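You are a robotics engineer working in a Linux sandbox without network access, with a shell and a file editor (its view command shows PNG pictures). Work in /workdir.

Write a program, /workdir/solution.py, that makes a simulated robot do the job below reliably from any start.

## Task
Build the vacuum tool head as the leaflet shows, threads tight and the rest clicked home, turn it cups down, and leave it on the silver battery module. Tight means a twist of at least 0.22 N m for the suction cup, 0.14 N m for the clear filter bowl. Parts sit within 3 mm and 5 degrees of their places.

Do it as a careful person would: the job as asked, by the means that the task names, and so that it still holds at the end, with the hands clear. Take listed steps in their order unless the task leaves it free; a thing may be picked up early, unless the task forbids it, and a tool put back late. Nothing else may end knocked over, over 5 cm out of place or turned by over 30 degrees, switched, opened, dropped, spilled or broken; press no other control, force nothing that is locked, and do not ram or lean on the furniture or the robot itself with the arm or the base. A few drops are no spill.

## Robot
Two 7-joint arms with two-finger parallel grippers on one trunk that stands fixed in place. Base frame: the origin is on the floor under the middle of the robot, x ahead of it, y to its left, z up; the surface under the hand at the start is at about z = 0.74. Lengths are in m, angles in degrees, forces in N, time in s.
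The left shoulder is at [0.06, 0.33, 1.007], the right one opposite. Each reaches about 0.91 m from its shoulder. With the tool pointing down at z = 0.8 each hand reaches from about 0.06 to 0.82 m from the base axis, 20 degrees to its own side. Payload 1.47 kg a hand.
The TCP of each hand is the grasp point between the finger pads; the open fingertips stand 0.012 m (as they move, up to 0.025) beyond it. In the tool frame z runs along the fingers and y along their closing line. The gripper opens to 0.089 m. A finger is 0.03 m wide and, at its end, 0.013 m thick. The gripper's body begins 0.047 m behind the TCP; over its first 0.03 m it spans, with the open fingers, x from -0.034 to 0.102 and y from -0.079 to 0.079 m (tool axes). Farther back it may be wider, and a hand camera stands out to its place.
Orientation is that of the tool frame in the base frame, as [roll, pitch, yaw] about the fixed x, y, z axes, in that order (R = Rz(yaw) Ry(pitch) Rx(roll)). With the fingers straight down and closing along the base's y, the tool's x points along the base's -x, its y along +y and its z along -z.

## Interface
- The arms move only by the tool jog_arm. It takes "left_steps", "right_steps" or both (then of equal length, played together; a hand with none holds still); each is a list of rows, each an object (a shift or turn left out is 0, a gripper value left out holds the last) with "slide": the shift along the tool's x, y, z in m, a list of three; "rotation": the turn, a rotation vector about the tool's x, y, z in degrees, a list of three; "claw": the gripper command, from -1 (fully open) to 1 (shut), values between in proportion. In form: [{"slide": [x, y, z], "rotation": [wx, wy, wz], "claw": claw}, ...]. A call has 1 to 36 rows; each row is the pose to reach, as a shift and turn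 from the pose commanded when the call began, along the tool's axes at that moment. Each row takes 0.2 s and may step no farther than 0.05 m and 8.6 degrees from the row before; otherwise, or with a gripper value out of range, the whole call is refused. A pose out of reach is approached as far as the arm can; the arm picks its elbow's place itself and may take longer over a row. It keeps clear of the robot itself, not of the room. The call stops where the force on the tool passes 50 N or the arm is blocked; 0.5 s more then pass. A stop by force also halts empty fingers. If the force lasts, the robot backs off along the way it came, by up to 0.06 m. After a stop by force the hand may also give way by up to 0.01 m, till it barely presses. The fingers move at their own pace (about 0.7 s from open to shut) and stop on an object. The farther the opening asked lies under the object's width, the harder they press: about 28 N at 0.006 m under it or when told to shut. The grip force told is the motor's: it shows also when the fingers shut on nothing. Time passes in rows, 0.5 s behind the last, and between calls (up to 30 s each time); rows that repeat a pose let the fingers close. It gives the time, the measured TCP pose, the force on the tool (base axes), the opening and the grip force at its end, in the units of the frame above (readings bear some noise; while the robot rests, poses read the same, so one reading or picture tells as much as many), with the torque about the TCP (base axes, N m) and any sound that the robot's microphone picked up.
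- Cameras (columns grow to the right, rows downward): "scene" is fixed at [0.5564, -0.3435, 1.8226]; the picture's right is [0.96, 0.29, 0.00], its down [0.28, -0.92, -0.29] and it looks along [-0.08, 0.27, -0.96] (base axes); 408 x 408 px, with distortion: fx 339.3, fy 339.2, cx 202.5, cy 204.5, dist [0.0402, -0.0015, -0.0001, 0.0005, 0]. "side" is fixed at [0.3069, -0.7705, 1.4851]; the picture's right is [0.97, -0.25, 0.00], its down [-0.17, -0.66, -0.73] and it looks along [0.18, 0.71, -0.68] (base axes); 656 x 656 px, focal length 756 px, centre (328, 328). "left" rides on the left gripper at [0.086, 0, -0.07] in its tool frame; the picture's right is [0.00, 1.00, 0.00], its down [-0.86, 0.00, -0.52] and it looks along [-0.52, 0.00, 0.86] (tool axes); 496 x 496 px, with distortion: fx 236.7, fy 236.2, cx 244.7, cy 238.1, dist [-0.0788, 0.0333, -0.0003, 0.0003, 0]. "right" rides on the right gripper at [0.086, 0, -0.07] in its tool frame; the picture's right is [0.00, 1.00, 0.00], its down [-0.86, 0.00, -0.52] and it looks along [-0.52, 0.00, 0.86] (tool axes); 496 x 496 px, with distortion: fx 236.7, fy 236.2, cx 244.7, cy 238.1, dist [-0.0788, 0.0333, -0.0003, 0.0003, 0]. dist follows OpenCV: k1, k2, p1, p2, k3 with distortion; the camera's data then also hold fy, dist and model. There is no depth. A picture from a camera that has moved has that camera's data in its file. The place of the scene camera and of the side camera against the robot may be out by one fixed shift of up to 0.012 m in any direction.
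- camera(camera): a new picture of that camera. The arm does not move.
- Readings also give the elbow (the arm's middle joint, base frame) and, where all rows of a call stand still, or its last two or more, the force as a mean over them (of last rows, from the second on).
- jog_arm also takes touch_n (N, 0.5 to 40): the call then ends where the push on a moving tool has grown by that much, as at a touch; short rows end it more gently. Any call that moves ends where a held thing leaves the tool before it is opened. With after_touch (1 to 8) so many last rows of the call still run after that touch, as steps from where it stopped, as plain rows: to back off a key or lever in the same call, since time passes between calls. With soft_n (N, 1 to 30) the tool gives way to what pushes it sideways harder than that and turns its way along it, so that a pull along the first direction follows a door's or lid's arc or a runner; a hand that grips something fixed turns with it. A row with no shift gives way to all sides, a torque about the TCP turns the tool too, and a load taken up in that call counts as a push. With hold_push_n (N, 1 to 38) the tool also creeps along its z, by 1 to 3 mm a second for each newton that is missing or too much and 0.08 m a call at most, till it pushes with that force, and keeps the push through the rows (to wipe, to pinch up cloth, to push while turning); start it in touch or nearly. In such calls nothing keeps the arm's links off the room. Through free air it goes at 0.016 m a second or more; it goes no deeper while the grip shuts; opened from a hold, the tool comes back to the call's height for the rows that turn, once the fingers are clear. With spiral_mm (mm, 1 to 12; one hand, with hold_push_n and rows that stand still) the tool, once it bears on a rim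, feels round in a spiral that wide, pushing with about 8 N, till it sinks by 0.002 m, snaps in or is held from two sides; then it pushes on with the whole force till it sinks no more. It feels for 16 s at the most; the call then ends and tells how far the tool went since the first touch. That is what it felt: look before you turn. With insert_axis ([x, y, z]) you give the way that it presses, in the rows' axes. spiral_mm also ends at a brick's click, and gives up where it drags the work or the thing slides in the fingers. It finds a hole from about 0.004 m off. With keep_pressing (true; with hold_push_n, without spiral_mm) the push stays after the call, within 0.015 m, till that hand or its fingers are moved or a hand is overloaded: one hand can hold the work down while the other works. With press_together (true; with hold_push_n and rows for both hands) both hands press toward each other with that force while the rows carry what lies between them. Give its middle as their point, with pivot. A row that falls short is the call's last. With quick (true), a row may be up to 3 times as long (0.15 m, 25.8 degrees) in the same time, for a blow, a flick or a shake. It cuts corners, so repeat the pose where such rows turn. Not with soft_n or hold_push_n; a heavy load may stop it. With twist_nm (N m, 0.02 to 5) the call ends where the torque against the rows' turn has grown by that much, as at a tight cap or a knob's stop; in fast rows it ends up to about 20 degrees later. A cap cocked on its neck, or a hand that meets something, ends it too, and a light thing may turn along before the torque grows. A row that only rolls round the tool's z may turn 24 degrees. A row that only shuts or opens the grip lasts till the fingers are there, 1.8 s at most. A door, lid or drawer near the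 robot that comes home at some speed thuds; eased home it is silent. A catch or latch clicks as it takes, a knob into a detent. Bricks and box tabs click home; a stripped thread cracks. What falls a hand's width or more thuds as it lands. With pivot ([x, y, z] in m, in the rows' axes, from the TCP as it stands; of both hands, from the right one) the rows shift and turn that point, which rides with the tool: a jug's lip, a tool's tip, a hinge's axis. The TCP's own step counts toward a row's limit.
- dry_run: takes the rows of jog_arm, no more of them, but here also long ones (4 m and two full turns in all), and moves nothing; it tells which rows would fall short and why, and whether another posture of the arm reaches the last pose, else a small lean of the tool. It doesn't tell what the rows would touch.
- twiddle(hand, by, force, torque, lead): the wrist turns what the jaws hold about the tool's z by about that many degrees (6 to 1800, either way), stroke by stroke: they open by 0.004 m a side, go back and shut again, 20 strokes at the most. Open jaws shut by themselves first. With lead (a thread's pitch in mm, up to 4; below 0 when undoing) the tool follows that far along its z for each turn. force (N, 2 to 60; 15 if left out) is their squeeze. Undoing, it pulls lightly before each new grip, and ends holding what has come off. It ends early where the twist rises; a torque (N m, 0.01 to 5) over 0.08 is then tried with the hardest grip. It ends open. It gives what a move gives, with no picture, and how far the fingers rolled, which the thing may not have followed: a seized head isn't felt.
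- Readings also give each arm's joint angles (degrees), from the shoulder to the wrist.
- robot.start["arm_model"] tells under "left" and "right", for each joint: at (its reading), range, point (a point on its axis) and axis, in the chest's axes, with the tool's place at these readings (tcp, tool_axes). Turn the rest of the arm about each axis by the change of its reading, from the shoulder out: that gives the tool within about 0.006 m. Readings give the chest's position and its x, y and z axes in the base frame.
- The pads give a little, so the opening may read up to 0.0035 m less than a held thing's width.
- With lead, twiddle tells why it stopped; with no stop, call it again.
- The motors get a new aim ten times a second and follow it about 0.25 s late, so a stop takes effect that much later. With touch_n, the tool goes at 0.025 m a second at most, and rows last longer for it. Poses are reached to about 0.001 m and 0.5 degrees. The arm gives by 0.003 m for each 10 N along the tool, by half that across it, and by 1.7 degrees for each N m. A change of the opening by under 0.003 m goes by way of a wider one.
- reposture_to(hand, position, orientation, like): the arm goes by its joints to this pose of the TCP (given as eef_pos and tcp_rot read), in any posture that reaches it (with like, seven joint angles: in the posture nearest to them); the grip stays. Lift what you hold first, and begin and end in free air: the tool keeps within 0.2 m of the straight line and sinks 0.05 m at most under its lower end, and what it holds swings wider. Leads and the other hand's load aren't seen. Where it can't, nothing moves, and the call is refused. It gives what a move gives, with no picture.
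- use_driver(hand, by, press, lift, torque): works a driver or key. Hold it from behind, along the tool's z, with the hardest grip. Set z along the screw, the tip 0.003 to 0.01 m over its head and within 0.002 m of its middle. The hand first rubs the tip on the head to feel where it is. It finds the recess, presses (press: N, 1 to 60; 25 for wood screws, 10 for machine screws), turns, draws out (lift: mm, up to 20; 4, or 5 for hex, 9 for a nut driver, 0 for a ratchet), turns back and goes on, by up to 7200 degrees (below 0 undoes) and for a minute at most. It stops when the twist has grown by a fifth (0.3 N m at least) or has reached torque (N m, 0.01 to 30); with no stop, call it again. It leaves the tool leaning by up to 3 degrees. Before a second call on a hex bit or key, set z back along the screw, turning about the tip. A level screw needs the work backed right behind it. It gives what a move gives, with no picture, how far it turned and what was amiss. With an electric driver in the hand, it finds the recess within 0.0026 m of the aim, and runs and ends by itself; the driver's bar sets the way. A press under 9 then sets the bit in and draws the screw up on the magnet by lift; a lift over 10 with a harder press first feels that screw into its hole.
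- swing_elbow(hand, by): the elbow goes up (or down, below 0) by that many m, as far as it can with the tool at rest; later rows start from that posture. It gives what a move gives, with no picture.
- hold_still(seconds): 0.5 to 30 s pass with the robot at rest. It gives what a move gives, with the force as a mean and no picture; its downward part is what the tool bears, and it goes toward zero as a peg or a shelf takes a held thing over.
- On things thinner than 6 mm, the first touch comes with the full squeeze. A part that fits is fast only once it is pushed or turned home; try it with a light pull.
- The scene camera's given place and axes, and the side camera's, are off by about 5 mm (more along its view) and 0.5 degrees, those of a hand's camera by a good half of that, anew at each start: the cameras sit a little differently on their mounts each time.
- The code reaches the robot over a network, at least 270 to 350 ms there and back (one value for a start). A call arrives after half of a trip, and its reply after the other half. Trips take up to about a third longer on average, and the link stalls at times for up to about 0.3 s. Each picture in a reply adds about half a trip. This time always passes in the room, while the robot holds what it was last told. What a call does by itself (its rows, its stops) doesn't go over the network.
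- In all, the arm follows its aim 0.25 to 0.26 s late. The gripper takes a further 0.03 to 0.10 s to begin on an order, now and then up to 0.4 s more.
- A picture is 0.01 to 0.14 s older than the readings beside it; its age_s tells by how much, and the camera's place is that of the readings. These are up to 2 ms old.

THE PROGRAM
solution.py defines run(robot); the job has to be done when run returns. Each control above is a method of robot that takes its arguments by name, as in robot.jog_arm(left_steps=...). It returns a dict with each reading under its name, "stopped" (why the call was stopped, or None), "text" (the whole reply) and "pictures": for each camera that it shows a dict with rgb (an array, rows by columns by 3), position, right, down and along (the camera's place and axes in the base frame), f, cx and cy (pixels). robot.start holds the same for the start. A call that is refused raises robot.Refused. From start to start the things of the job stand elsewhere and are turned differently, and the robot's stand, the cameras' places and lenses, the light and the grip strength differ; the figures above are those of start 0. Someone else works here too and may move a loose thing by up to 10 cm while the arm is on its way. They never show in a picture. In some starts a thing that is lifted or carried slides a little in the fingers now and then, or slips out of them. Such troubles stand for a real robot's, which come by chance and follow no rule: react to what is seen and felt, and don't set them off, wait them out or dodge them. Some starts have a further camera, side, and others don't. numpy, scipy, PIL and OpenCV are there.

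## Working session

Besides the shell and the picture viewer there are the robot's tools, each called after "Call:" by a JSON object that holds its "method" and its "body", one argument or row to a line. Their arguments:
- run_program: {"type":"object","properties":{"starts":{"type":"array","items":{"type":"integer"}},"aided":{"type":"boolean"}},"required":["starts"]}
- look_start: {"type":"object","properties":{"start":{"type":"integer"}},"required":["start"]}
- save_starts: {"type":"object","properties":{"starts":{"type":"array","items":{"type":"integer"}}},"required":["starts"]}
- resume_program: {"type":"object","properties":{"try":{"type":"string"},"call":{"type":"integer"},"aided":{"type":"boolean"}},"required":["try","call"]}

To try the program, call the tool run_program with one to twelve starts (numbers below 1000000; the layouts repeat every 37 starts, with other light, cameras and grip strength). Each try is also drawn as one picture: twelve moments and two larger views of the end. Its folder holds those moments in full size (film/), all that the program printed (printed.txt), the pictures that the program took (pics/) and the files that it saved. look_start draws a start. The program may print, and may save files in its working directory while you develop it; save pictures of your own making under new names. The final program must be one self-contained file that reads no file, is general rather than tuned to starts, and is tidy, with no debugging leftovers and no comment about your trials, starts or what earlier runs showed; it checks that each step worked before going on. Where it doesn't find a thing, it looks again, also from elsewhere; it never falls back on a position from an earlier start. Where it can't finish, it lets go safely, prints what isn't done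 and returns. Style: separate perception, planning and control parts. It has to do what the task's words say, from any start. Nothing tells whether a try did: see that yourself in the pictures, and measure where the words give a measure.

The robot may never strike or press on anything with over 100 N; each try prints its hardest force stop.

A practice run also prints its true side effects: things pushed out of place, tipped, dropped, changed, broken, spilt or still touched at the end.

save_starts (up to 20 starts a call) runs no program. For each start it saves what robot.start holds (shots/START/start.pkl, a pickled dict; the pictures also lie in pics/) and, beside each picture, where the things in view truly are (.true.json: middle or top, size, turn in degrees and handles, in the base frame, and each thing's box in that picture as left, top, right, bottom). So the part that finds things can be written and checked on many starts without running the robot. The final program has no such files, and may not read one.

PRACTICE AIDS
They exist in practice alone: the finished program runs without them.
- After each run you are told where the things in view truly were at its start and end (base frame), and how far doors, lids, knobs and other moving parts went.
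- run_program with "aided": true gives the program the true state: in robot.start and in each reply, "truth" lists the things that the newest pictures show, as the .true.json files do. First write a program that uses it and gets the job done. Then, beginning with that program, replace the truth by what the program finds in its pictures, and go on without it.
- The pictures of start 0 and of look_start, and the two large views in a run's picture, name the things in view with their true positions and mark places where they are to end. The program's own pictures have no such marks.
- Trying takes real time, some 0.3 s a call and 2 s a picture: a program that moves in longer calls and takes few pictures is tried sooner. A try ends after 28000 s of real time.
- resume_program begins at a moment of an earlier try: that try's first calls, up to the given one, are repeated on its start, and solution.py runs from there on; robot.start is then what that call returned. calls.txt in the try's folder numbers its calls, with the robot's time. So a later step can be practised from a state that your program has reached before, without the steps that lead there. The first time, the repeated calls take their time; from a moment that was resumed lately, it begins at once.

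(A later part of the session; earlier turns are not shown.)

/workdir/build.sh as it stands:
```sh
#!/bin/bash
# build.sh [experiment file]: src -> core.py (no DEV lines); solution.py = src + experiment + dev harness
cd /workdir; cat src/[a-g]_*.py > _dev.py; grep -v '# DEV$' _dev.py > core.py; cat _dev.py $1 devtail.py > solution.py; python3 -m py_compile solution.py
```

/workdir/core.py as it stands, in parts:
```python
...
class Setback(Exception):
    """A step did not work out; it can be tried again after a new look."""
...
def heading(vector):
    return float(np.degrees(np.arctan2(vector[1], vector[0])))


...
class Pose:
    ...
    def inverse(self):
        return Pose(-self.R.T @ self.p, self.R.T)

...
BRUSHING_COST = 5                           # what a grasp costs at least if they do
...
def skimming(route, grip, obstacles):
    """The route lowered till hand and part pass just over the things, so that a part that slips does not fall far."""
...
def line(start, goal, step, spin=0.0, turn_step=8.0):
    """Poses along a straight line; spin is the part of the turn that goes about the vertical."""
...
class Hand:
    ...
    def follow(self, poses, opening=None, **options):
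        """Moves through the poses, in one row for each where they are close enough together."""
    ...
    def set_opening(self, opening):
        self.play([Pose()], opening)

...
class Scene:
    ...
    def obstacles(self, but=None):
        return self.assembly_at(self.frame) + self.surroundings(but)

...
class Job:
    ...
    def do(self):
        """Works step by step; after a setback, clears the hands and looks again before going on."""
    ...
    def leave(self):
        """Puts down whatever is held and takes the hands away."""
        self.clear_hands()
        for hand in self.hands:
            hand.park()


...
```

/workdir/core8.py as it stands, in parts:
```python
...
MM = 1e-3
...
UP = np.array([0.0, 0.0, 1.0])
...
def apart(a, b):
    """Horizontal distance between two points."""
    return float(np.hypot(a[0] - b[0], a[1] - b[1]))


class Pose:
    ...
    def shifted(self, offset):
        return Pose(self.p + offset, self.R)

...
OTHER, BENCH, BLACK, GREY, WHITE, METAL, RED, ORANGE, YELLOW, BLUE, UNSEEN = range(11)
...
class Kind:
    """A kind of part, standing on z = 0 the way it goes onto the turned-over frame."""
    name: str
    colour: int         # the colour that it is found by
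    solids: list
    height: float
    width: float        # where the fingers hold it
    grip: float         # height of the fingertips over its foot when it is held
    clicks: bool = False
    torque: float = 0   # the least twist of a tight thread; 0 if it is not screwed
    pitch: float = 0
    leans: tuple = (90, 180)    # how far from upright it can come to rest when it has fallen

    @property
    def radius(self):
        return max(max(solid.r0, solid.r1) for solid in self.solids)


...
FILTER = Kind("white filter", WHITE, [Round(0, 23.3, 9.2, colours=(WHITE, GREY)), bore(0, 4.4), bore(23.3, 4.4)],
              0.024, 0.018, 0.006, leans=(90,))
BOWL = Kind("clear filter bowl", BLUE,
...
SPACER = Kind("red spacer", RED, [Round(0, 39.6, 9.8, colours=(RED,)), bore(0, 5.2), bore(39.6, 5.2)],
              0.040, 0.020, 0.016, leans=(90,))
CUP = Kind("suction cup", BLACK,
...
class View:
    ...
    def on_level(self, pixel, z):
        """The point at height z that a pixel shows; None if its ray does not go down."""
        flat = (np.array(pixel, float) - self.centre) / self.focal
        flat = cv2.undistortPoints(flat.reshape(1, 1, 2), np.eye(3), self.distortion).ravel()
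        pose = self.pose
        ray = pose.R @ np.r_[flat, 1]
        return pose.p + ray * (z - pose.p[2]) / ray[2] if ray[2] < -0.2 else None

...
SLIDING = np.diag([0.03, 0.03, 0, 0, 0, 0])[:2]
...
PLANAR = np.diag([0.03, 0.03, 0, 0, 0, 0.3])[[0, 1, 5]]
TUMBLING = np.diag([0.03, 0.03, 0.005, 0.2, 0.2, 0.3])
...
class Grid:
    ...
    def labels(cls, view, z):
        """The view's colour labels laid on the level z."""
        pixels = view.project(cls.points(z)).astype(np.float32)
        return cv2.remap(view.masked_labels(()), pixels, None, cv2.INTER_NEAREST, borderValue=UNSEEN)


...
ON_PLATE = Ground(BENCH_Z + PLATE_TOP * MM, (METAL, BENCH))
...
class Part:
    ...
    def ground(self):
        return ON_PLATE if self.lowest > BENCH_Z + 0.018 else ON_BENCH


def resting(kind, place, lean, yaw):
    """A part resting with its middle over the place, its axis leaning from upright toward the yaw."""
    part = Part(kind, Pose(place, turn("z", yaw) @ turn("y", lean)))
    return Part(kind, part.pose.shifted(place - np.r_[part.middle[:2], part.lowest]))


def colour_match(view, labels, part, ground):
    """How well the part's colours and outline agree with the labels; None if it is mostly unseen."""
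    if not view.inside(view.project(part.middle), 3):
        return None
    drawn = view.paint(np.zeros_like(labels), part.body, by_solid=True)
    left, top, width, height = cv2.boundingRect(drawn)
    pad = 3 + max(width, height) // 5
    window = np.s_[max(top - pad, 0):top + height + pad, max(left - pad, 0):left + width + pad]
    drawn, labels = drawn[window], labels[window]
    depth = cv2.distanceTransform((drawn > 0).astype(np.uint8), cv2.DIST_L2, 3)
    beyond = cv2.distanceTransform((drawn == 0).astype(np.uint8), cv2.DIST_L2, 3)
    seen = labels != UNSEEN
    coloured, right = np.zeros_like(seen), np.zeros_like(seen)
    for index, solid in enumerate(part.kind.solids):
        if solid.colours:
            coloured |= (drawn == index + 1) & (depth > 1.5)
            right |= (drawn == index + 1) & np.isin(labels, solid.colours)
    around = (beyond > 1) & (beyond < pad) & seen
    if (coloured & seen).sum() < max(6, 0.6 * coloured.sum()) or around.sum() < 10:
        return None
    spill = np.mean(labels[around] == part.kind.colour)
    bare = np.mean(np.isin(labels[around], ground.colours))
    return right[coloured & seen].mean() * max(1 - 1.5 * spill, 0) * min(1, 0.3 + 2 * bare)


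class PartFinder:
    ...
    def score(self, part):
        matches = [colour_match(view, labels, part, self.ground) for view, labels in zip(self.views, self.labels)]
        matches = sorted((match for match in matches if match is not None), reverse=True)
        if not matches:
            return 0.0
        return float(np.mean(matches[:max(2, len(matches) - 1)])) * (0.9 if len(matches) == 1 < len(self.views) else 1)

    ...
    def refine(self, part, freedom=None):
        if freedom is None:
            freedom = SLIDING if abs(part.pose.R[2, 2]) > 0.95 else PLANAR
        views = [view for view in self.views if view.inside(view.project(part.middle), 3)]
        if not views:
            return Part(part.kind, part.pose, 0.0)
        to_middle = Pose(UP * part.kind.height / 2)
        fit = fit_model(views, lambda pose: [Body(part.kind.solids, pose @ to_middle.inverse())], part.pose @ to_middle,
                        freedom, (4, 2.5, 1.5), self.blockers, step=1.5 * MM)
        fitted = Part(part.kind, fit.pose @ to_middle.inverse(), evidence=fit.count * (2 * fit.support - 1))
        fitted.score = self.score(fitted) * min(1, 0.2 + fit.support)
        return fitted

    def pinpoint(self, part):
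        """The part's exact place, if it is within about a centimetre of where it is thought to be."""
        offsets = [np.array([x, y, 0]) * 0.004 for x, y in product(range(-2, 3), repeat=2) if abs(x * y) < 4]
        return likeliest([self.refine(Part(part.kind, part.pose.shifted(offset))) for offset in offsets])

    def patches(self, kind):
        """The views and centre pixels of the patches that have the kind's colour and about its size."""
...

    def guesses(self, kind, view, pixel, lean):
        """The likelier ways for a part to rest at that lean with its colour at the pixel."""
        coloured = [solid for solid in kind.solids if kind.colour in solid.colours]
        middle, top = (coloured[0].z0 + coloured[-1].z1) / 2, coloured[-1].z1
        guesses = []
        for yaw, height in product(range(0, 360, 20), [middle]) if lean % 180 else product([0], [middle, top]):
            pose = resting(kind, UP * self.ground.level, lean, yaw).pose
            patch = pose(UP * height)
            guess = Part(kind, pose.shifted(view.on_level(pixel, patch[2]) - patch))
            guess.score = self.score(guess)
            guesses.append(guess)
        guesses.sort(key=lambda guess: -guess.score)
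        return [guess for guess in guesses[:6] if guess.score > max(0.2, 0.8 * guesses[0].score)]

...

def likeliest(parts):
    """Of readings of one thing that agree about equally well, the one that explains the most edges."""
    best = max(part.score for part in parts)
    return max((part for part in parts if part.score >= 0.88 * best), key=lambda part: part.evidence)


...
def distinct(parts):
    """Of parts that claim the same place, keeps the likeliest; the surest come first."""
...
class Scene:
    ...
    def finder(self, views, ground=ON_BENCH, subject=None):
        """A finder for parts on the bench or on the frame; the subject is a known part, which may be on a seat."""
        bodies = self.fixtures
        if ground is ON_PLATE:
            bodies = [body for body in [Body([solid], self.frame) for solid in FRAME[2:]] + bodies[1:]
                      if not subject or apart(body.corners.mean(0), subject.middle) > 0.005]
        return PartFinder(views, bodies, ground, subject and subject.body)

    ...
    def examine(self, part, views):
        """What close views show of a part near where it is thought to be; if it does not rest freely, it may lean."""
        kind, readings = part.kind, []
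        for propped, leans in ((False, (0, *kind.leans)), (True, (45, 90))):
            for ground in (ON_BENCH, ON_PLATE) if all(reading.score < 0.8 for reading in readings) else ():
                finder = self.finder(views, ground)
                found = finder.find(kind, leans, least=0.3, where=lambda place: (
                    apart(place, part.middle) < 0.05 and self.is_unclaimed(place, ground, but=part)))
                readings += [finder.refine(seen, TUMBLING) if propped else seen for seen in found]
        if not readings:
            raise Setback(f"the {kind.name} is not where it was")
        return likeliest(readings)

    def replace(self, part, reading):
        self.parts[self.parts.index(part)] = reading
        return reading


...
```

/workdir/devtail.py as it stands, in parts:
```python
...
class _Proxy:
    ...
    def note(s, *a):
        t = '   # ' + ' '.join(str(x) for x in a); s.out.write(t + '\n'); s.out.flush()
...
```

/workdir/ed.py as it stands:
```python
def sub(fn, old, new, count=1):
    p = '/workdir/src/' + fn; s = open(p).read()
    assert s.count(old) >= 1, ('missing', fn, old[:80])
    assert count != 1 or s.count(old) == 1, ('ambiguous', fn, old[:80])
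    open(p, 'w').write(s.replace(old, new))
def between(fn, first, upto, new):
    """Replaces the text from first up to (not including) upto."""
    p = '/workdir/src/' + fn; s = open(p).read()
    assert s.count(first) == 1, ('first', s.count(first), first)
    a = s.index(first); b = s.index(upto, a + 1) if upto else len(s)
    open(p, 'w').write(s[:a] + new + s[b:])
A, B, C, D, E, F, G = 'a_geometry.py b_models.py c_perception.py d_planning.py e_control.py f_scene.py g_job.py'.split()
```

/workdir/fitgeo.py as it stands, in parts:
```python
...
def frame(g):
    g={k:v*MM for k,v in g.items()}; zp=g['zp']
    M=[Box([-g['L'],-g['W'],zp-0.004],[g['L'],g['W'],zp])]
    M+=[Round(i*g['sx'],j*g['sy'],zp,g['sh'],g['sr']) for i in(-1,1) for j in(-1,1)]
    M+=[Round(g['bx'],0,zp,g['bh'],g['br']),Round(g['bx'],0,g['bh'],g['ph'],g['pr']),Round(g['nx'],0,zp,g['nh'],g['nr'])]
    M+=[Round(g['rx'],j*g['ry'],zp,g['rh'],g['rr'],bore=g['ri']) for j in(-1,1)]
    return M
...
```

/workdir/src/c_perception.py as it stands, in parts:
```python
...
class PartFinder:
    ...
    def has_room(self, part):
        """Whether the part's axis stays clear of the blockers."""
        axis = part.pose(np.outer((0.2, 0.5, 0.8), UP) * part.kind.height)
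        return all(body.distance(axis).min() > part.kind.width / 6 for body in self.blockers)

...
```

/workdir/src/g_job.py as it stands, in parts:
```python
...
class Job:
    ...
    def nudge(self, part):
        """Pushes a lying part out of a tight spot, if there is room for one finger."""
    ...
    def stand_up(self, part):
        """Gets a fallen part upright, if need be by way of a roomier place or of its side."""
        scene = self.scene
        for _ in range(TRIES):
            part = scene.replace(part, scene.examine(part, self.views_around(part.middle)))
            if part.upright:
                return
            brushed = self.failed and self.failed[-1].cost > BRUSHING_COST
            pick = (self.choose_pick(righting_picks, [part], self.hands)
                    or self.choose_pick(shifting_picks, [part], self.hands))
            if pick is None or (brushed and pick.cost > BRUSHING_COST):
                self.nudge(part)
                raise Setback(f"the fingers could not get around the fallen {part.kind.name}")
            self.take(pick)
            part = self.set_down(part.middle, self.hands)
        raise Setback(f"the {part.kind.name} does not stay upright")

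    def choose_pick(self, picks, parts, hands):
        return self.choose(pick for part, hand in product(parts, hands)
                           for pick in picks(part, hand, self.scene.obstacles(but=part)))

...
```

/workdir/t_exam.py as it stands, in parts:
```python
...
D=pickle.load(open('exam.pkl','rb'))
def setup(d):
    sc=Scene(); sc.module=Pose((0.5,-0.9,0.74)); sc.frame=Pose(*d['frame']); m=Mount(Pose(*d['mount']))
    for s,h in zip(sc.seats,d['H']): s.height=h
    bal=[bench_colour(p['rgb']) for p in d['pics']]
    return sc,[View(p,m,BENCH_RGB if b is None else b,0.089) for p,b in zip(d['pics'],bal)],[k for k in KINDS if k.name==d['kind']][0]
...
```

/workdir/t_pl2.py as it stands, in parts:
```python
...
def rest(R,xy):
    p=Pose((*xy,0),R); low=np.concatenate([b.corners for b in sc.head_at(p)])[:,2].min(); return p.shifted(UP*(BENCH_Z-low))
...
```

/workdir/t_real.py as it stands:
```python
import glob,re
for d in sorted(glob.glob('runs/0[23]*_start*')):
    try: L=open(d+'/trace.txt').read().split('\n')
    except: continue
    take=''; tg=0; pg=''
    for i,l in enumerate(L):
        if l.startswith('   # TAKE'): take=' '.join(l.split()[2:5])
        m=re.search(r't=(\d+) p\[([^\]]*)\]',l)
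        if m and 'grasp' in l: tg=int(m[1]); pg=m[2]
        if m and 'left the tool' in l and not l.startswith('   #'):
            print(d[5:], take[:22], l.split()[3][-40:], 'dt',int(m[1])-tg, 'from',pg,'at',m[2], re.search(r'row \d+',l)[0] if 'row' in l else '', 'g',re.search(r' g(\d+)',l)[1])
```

```bash
cd /workdir && export OMP_NUM_THREADS=1 && cat > _e.py <<'E'
from ed import *
between(C,"    def guesses(self, kind","def likeliest(",'''    def guesses(self, kind, view, pixel, lean, count):
        """The likelier ways for a part to rest at that lean with its colour at the pixel."""
        coloured = [solid for solid in kind.solids if kind.colour in solid.colours]
        heights = np.linspace(coloured[0].z0, coloured[-1].z1, 3)
        guesses = []
        for yaw, height in product(range(0, 360, 20), heights[1:2]) if lean % 180 else product([0], heights):
            pose = resting(kind, UP * self.ground.level, lean, yaw).pose
            patch = pose(UP * height)
            guess = Part(kind, pose.shifted(view.on_level(pixel, patch[2]) - patch))
            if not lean % 180 or self.has_room(guess):
                guesses.append(Part(kind, guess.pose, self.score(guess)))
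        guesses.sort(key=lambda guess: -guess.score)
        return [guess for guess in guesses[:count] if guess.score > max(0.2, (1 - count / 30) * guesses[0].score)]

    def find(self, kind, leans, where, least, guesses=6):
        """The parts of the kind that rest at one of the leans, in places that pass the test where."""
        found = []
        for view, pixel, place in self.patches(kind):
            if where(place) and all(apart(place, part.middle) > 0.012 or part.score < 0.7 for part in found):
                fitted = [self.refine(guess) for lean in leans
                          for guess in self.guesses(kind, view, pixel, lean, guesses)]
                if fitted and likeliest(fitted).score > least:
                    found.append(likeliest(fitted))
        return distinct(found)


''')
sub(F,"found = finder.find(kind, leans, least=0.3, where=","found = finder.find(kind, leans, least=0.3, guesses=15, where=")
E
python _e.py && ./build.sh && cp core8.py solution.py && timeout 575 python t_exam.py all
```

```text
171 bad 7 mean time 3.9
4 30/151:326  sensor true 90 z748 lean 96 err 22.5 s0.90 ev 104 7s
21 30/163:375  spacer true 90 z750 lean 92 err 6.9 s0.40 ev 12 18s
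29 30/164:472 ion cup true 180 z758 lean 180 err 6.4 s0.42 ev -113 19s
37 30/166:512 ion cup true 180 z758 lean 180 err 5.5 s0.41 ev -146 19s
64 30/172:453 ion cup true 180 z758 lean 180 err 3.8 s0.35 ev -230 21s
70 30/176:222  sensor true 90 z748 lean 90 err 20.8 s0.86 ev 88 3s
145 31/186:212  sensor true 90 z748 lean 89 err 2.5 s0.81 ev 76 6s
```

View /workdir/v/a.png

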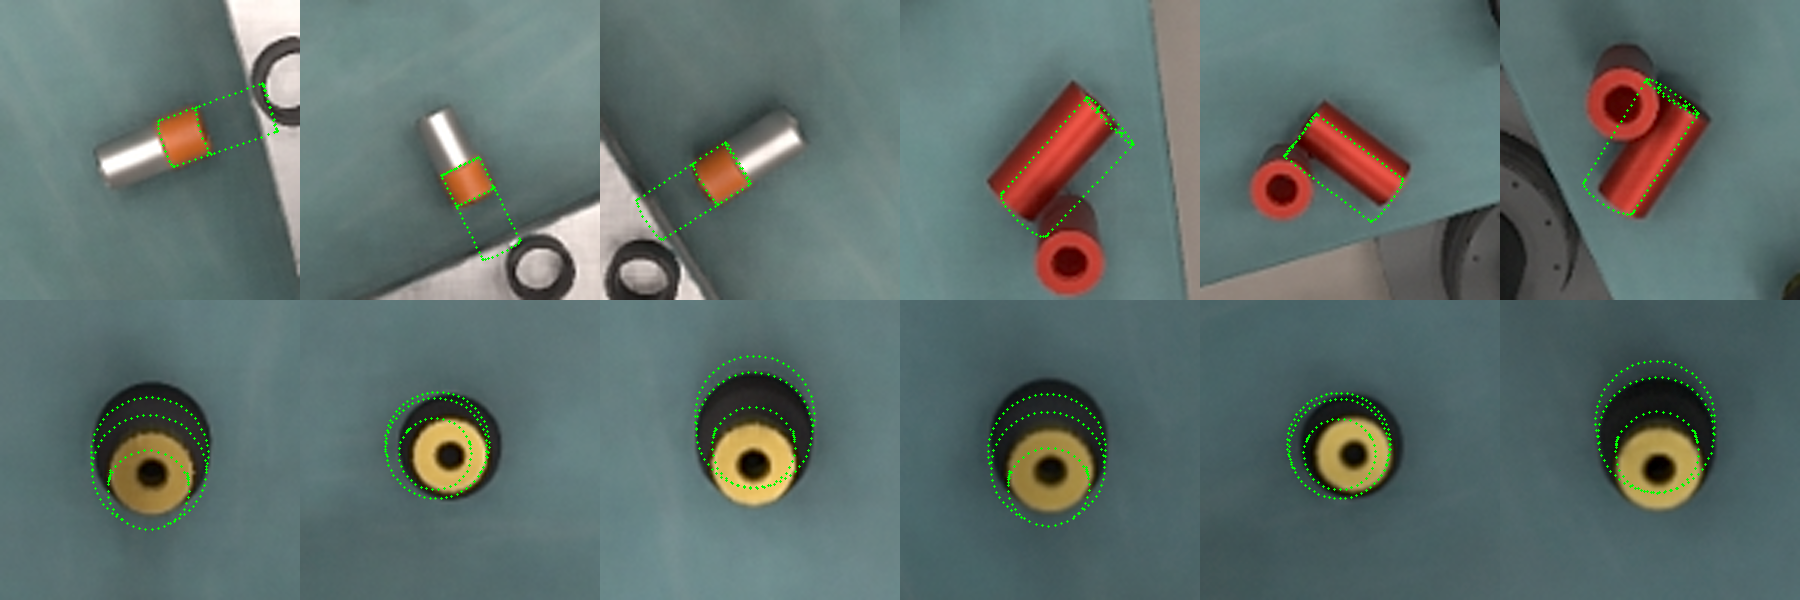

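```bash
cd /workdir && export OMP_NUM_THREADS=1 && cat > _e.py <<'E'
from ed import *
sub(C,'''    return right[coloured & seen].mean() * max(1 - 1.5 * spill, 0) * min(1, 0.3 + 2 * bare)
''','''    rest = (depth > 1.5) & ~coloured & seen
    hollow = np.sum(labels[rest] == BENCH) / (rest.sum() + 20)
    return right[coloured & seen].mean() * max(1 - 1.5 * spill, 0) * min(1, 0.3 + 2 * bare) * min(1, 1.6 - hollow)
''')
sub(F,'''                readings += [finder.refine(seen, TUMBLING) if propped''','''                found = [seen if seen.score > 0.6 or ground is ON_PLATE else finder.pinpoint(seen) for seen in found]
                readings += [finder.refine(seen, TUMBLING) if propped''')
E
python _e.py && ./build.sh && cp core8.py solution.py && timeout 575 python t_exam.py all; cat t_survey.py | head -30
```

```text
171 bad 2 mean time 3.5
70 30/176:222  sensor true 90 z748 lean 90 err 20.8 s0.86 ev 88 2s
145 31/186:212  sensor true 90 z748 lean 89 err 2.5 s0.81 ev 76 6s
import sys,time; from core import *; import dev_util as D
PAL=np.array([[255,0,255],[0,110,110],[0,0,0],[128,128,128],[255,255,255],[255,0,0],[255,140,0],[255,255,0],[0,0,255],[60,0,60]],np.uint8)
fa=lambda p:[Body(FRAME,p)]
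if __name__=='__main__':
  ims=[]
  for n in (0,9,20,10):
    s=D.load(n); v=View(s['pictures']['left'],Mount(),bench_colour(s['pictures']['left']['rgb']),0.089); ims+=[PAL[v.masked_labels([])][:400]]
  for k in (0,6,13,22):
    p=D.pk('runs/005_start0/v%02d.pkl'%k); v=View(p,Mount(),bench_colour(p['rgb']),0.089); ims+=[PAL[v.masked_labels([])][:400]]
  D.save('v/a.png',D.grid(ims,4))
  for n in range(37):
    s=D.load(n); T=D.truth(n); t0=time.time()
    V=[View(s['pictures'][c],Mount(),bench_colour(s['pictures'][c]['rgb']),0.089) for c in ('left','right')]
    out=[]
    for vs in ([V[0]],[V[1]],V):
        f=search_frame(vs,fa); m=search_module(vs)
        out.append('F none' if f is None else 'F %4.1f %4.0f'%(apart(f.p,T[1]['centre'])*1e3,wrap(f.yaw-T[1]['yaw'])))
        out.append('M none' if m is None else 'M %4.1f %3.0f'%(apart(m.p,T[0]['top'])*1e3,wrap(2*(m.yaw-90))/2))
    print(n,' | '.join(out),'%.1f'%(time.time()-t0))
```

```bash
cd /workdir && export OMP_NUM_THREADS=1 && sed -i 's/guesses=15/guesses=18/' src/f_scene.py && ./build.sh && cp core8.py solution.py && timeout 200 python t_exam.py sensor; timeout 370 python t_fall.py 30,31 | tr '\n' ' ' | cut -c1-2500
```

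```text
36 bad 2 mean time 3.4
70 30/176:222  sensor true 90 z748 lean 90 err 20.8 s0.86 ev 88 3s
145 31/186:212  sensor true 90 z748 lean 89 err 2.5 s0.81 ev 76 8s
== 30/151 17s == 30/154 18s   red spacer tilt 0 lean 0 head 0 err [-4.88  3.27  0.01] score 0.61 ev 34 == 30/162 18s == 30/163 20s == 30/164 20s == 30/166 21s == 30/167 24s == 30/168 23s   red spacer tilt 0 lean 0 head 0 err [-0.97 -2.93  0.01] score 0.88 ev 270 == 30/170 20s == 30/172 17s == 30/174 21s == 30/176 22s == 31/180 23s == 31/181 18s == 31/182 21s == 31/183 26s   red spacer tilt 0 lean 0 head 0 err [ 0.9  -0.57  0.01] score 0.65 ev 221 == 31/184 38s   white filter tilt 0 lean 0 head 0 err [ 0.72 -0.73  0.01] score 0.67 ev 333 == 31/185 24s == 31/186 22s == 31/187 22s   red spacer tilt 0 lean 0 head 0 err [ 0.4  -1.08  0.01] score 0.65 ev 136 
```

```bash
cd /workdir && export OMP_NUM_THREADS=1 && cat > t_x.py <<'E'
from t_exam import *
d=D[70]; sc,V,kind=setup(d); f=sc.finder(V); print(d['t'],sc.frame.inverse()(np.array(d['t']['centre'])))
for v,px,pl in f.patches(kind):
    if apart(pl,d['c'])<0.03:
        print([(round(heading(g.pose.R[:,2])),round(g.score,2),round(f.refine(g).score,2),round(f.refine(g).evidence)) for g in f.guesses(kind,v,px,90,18)]); break
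E
python t_x.py
```

```text
{'name': 'orange tipped sensor', 'centre': [0.496, 0.059, 0.748], 'size': [0.016, 0.016, 0.036], 'yaw': -114.0, 'tilt': 90, 'foot_top_z': [0.738, 0.758]} [ 0.01 -0.07  0.01]
[(160, 0.95, 0.73, 37), (140, 0.93, 0.66, -10), (120, 0.91, 0.44, -144), (180, 0.91, 0.52, -78), (60, 0.88, 0.52, -65), (100, 0.87, 0.42, -156), (80, 0.83, 0.44, -109), (-160, 0.81, 0.33, -201), (-40, 0.8, 0.86, 88), (-140, 0.74, 0.39, -141), (-120, 0.72, 0.4, -136), (-100, 0.71, 0.4, -120), (-80, 0.69, 0.31, -149), (-60, 0.69, 0.38, -116)]
```

View /workdir/v/a.png

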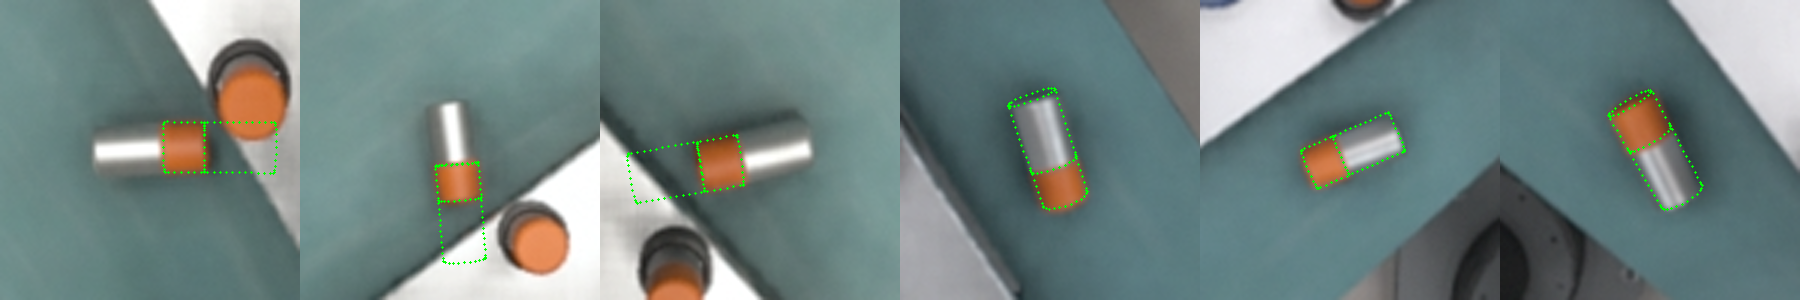

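```bash
cd /workdir && export OMP_NUM_THREADS=1 && cat > _e.py <<'E'
from ed import *
sub(C,'''        if freedom is None:
            freedom = SLIDING if abs(part.pose.R[2, 2]) > 0.95 else PLANAR
''','''        standing = abs(part.pose.R[2, 2]) > 0.95
        if freedom is None:
            freedom = SLIDING if standing else PLANAR
''')
sub(C,"freedom, (4, 2.5, 1.5), self.blockers, step=1.5 * MM)","freedom, (4, 2.5, 1.5) if standing else (6, 4, 2.5, 1.5), self.blockers, step=1.5 * MM)")
E
python _e.py && ./build.sh && cp core8.py solution.py && timeout 575 python t_exam.py all
```

```text
171 bad 4 mean time 4.8
16 30/162:352  sensor true 90 z748 lean 84 err 4.0 s0.67 ev -12 22s
26 30/164:205  sensor true 90 z748 lean 90 err 2.8 s0.73 ev 29 7s
70 30/176:222  sensor true 90 z748 lean 90 err 20.7 s0.89 ev 97 3s
167 31/187:322  sensor true 90 z775 lean 89 err 2.7 s0.74 ev 50 7s
```

```bash
cd /workdir && export OMP_NUM_THREADS=1 && cat > _e.py <<'E'
from ed import *
sub(C,'''        standing = abs(part.pose.R[2, 2]) > 0.95
        if freedom is None:
            freedom = SLIDING if standing else PLANAR
''','''        if freedom is None:
            freedom = SLIDING if abs(part.pose.R[2, 2]) > 0.95 else PLANAR
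''')
sub(C,"freedom, (4, 2.5, 1.5) if standing else (6, 4, 2.5, 1.5), self.blockers, step=1.5 * MM)","freedom, (4, 2.5, 1.5), self.blockers, step=1.5 * MM)")
sub(B,'''    leans: tuple = (90, 180)    # how far from upright it can come to rest when it has fallen
''','''    leans: tuple = (90, 180)    # how far from upright it can come to rest when it has fallen
    reversible: bool = False    # whether it fits either way up
''')
sub(B,"0.024, 0.018, 0.006, leans=(90,))","0.024, 0.018, 0.006, leans=(90,), reversible=True)")
sub(B,"0.040, 0.020, 0.016, leans=(90,))","0.040, 0.020, 0.016, leans=(90,), reversible=True)")
between(G,"            brushed = self.failed and","                self.nudge(part)",'''            pick = self.choose_pick(righting_picks, [part], self.hands)
            if pick is None and part.kind.reversible:
                part = scene.replace(part, part.reversed)
                pick = self.choose_pick(righting_picks, [part], self.hands)
            pick = pick or self.choose_pick(shifting_picks, [part], self.hands)
            if pick is None or (self.failed and min(pick.cost, self.failed[-1].cost) > BRUSHING_COST):
''')
E
python _e.py && ./build.sh && cp core8.py solution.py; sed -n '/def nudge(self/,/def choose_pick/p' src/g_job.py; grep -nE 'DROP|NUDGE|SETBACK|examined|TAKE|SET DOWN' runs/031_start180/trace.txt | sed -n '22,44p' | cut -c1-130; for s in 164 168; do grep -B3 -m1 'SETBACK.*fell short' runs/030_start$s/trace.txt | cut -c1-250; done;  grep -B2 'SETBACK the right.*fell short' runs/030_start16[46]/trace.txt -h | cut -c1-200
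```

```text
    def nudge(self, part):
        """Pushes a lying part out of a tight spot, if there is room for one finger."""
        way = self.choose_pick(nudges, [part], self.hands)
        if way:
            note('NUDGE', way.hand.name, self.scene.frame.inverse()(part.middle) * 1000, heading(part.pose.R[:, 2]) - self.scene.frame.yaw, heading(way.shove) - self.scene.frame.yaw, way.opening, '%.2f' % way.cost)  # DEV
            self.close_on(way.hand, way.pose, way.opening)
            way.hand.feel_to(way.hand.aim.shifted(way.shove), force=3)
            way.hand.rise()

    def stand_up(self, part):
        """Gets a fallen part upright, if need be by way of a roomier place or of its side."""
        scene = self.scene
        for _ in range(TRIES):
            part = scene.replace(part, scene.examine(part, self.views_around(part.middle)))
            if part.upright:
                return
            pick = self.choose_pick(righting_picks, [part], self.hands)
            if pick is None and part.kind.reversible:
                part = scene.replace(part, part.reversed)
                pick = self.choose_pick(righting_picks, [part], self.hands)
            pick = pick or self.choose_pick(shifting_picks, [part], self.hands)
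            if pick is None or (self.failed and min(pick.cost, self.failed[-1].cost) > BRUSHING_COST):
                self.nudge(part)
                raise Setback(f"the fingers could not get around the fallen {part.kind.name}")
            self.take(pick)
            part = self.set_down(part.middle, self.hands)
        raise Setback(f"the {part.kind.name} does not stay upright")

    def choose_pick(self, picks, parts, hands):
421:   # examined orange tipped sensor [531.9   23.49 774.8 ] [-0.54  0.84  0.  ] [(1.0, 197), (0.67, 15), (0.0, 165), (0.0, 9)]
424:   # TAKE orange tipped sensor right [541.69   8.39 774.8 ] yaw 33 z [ 0.  0. -1.] cost 1.77
432:   # SET DOWN [ 475. -100.  740.] yaw 149 z [-0. -0. -1.] cost 0.31
447:   # examined orange tipped sensor [ 473.97 -100.37  747.8 ] [-0.51 -0.86  0.  ] [(0.84, 96), (0.0, 87)]
448:   # TAKE orange tipped sensor right [483.09 -84.85 747.8 ] yaw 60 z [ 0.44  0.75 -0.5 ] cost 2.05
455:   # SET DOWN [ 475. -100.  740.] yaw 179 z [ 0.5  -0.01 -0.87] cost 1.12
472:   # examined orange tipped sensor [473.86 -99.62 758.  ] [0. 0. 1.] [(0.97, 198), (0.0, 140)]
473:   # TAKE orange tipped sensor right [473.86 -99.62 740.  ] yaw 29 z [ 0.  0. -1.] cost 0.03
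498:   # TAKE red spacer left [493.15 260.78 740.01] yaw 21 z [ 0.  0. -1.] cost 0.35
509:   # DROP PART red spacer [ 6.31  4.22 62.  ]
514:   # SETBACK the held thing left the tool (staged)
565:   # examined red spacer [534.14  21.94 776.8 ] [ 0.57 -0.82  0.  ] [(0.99, 314)]
568:   # TAKE red spacer right [522.67  38.32 776.8 ] yaw 35 z [ 0.  0. -1.] cost 3.78
576:   # SET DOWN [ 475. -100.  740.] yaw 269 z [-0.  0. -1.] cost 0.31
590:   # examined red spacer [474.71 -99.73 749.8 ] [1.   0.01 0.  ] [(1.0, 272)]
591:   # TAKE red spacer right [454.71 -99.89 749.8 ] yaw 0 z [ 0.  0. -1.] cost 0.70
598:   # SET DOWN [ 475. -100.  740.] yaw 239 z [ 0.  0. -1.] cost 0.40
615:   # examined red spacer [473.27 -98.66 749.8 ] [0.51 0.86 0.  ] [(1.0, 280)]
616:   # TAKE red spacer right [ 463.04 -115.85  749.8 ] yaw 59 z [ 0.  0. -1.] cost 0.58
623:   # SET DOWN [ 475. -100.  740.] yaw 239 z [-0. -0. -1.] cost 0.39
638:   # examined red spacer [474.55 -98.52 749.8 ] [0.51 0.86 0.  ] [(1.0, 242)]
639:   # TAKE red spacer right [ 464.34 -115.72  749.8 ] yaw 59 z [ 0.  0. -1.] cost 0.59
646:   # SET DOWN [ 475. -100.  740.] yaw 239 z [ 0. -0. -1.] cost 0.39
497 l jog_arm take>sight>travel  t=1197 p[556.5 296.2 909.2] r[179.9, -50.2, 6.0] F[-0.4  0.2  1. ] T[0.0, 0.03, 0.02] o55.7 g0  
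498 l jog_arm take>sight>travel  t=1198 p[555.2 297.1 910.2] r[-179.8, -56.2, -2.8] F[ 0.5 -0.2  0.3] T[0.02, 0.0, -0.01] o55.7 g0  
499 l jog_arm sight>travel>move {'touch_n': 6} t=1200 p[554.3 297.2 894.8] r[-179.7, -56.2, -2.8] F[ 0.  -0.4  0.8] T[-0.03, -0.01, 0.0] o55.7 g0 left hand out of reach, approached as far as the arm can: row 2 (row 2: joint 5, 7 at its end (1 is at t
   # SETBACK the left hand did not get there: it fell short
218 l jog_arm travel>unwind>move  t=561 p[ 329.3  477.8 1049. ] r[179.8, 0.2, 30.3] F[-0.1  0.  -0.1] T[-0.03, 0.02, 0.0] o18.6 g28  
219 l jog_arm bringing>bring>travel  t=566 p[436.   64.9 845.7] r[-179.8, 23.0, -70.4] F[-0.1  0.1 -0.2] T[-0.05, 0.0, 0.01] o18.6 g28  
220 l jog_arm bringing>bring>travel  t=567 p[445.1  31.  857. ] r[179.6, 24.5, -78.1] F[-0.2  0.9 -0.5] T[-0.01, -0.02, 0.02] o18.6 g28 left hand out of reach, approached as far as the arm can: row 2 (row 2: joint 6 at its end (1 is at the shoulder);
   # SETBACK the left hand did not get there: it fell short
982 r jog_arm stand_head>carrying>carry  t=2339 p[539.7  90.6 989.4] r[-179.9, 0.1, 12.9] F[-0.1 -0.1 -8. ] T[-0.02, -0.02, -0.02] o43.9 g28  
983 r jog_arm stand_head>carrying>carry  t=2341 p[540.3  88.9 960.8] r[180.0, 13.4, 13.3] F[-0.2  0.4 -5.8] T[0.02, -0.11, 0.04] o43.9 g28 right hand out of reach, approached as far as the arm can: ro
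   # SETBACK the right hand did not get there: it fell short
--
1014 r jog_arm stand_head>carrying>carry  t=2423 p[540.4  89.9 990.9] r[179.9, 0.1, 28.7] F[ 0.8 -0.2 -6.8] T[0.01, 0.0, -0.04] o43.7 g28  
1015 r jog_arm stand_head>carrying>carry  t=2425 p[540.3  90.1 966.6] r[-179.8, 11.5, 29.0] F[-0.8 -0.5 -7. ] T[0.07, -0.07, -0.02] o43.7 g28 right hand out of reach, approached as far as the arm can:
   # SETBACK the right hand did not get there: it fell short
```

```bash
cd /workdir && export OMP_NUM_THREADS=1 && cat > e16_body.py <<'E'


def experiment(robot):
    job = Job(robot); scene = job.scene; rng = np.random.default_rng(int(robot.start['left_eef_pos'][0] * 1e4))
    take, bring, armed, count = job.take, job.bring, [False], [0]
    def taking(pick):
        take(pick); armed[0] = count[0] < 6 and rng.random() < (0.4 if pick.part.upright else 0.12) and job.link.readings['clock'] < 2000
    def bringing(goal):
        if armed[0]:
            armed[0] = False; count[0] += 1; grip = job.grip; hand = grip.hand
            route = skimming(hand.route(goal), grip, scene.obstacles())
            route = line(hand.aim, route[0], 0.015)[2:] + route[1:] + line(route[-1], goal, 0.01)
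            k = 1 + int(rng.uniform(0, 1) * max(len(route) - 2, 1)); hand.follow(route[:k])
            note('DROP PART', grip.kind.name, grip.pose.p * 1000)
            hand.follow(route[k:k + 5] or [hand.aim], grip.width + 0.008); hand.set_opening(0)
            raise Setback('staged')
        bring(goal)
    job.take, job.bring = taking, bringing
    advance = job.advance
    def advancing():
        if job.link.readings['clock'] > 2500 or scene.seats[-1].height: raise StopIteration
        advance()
    job.advance = advancing
    try: job.do()
    except Setback as reason: print(f"Giving up, as {reason}.")
    except StopIteration: print('end', bool(scene.seats[-1].height))
    job.leave()
E
./build.sh e16_body.py && python lint.py core.py | grep -v 'unused local\|unknown attr'
```

```text
unused globals ['run']
long lines []
```

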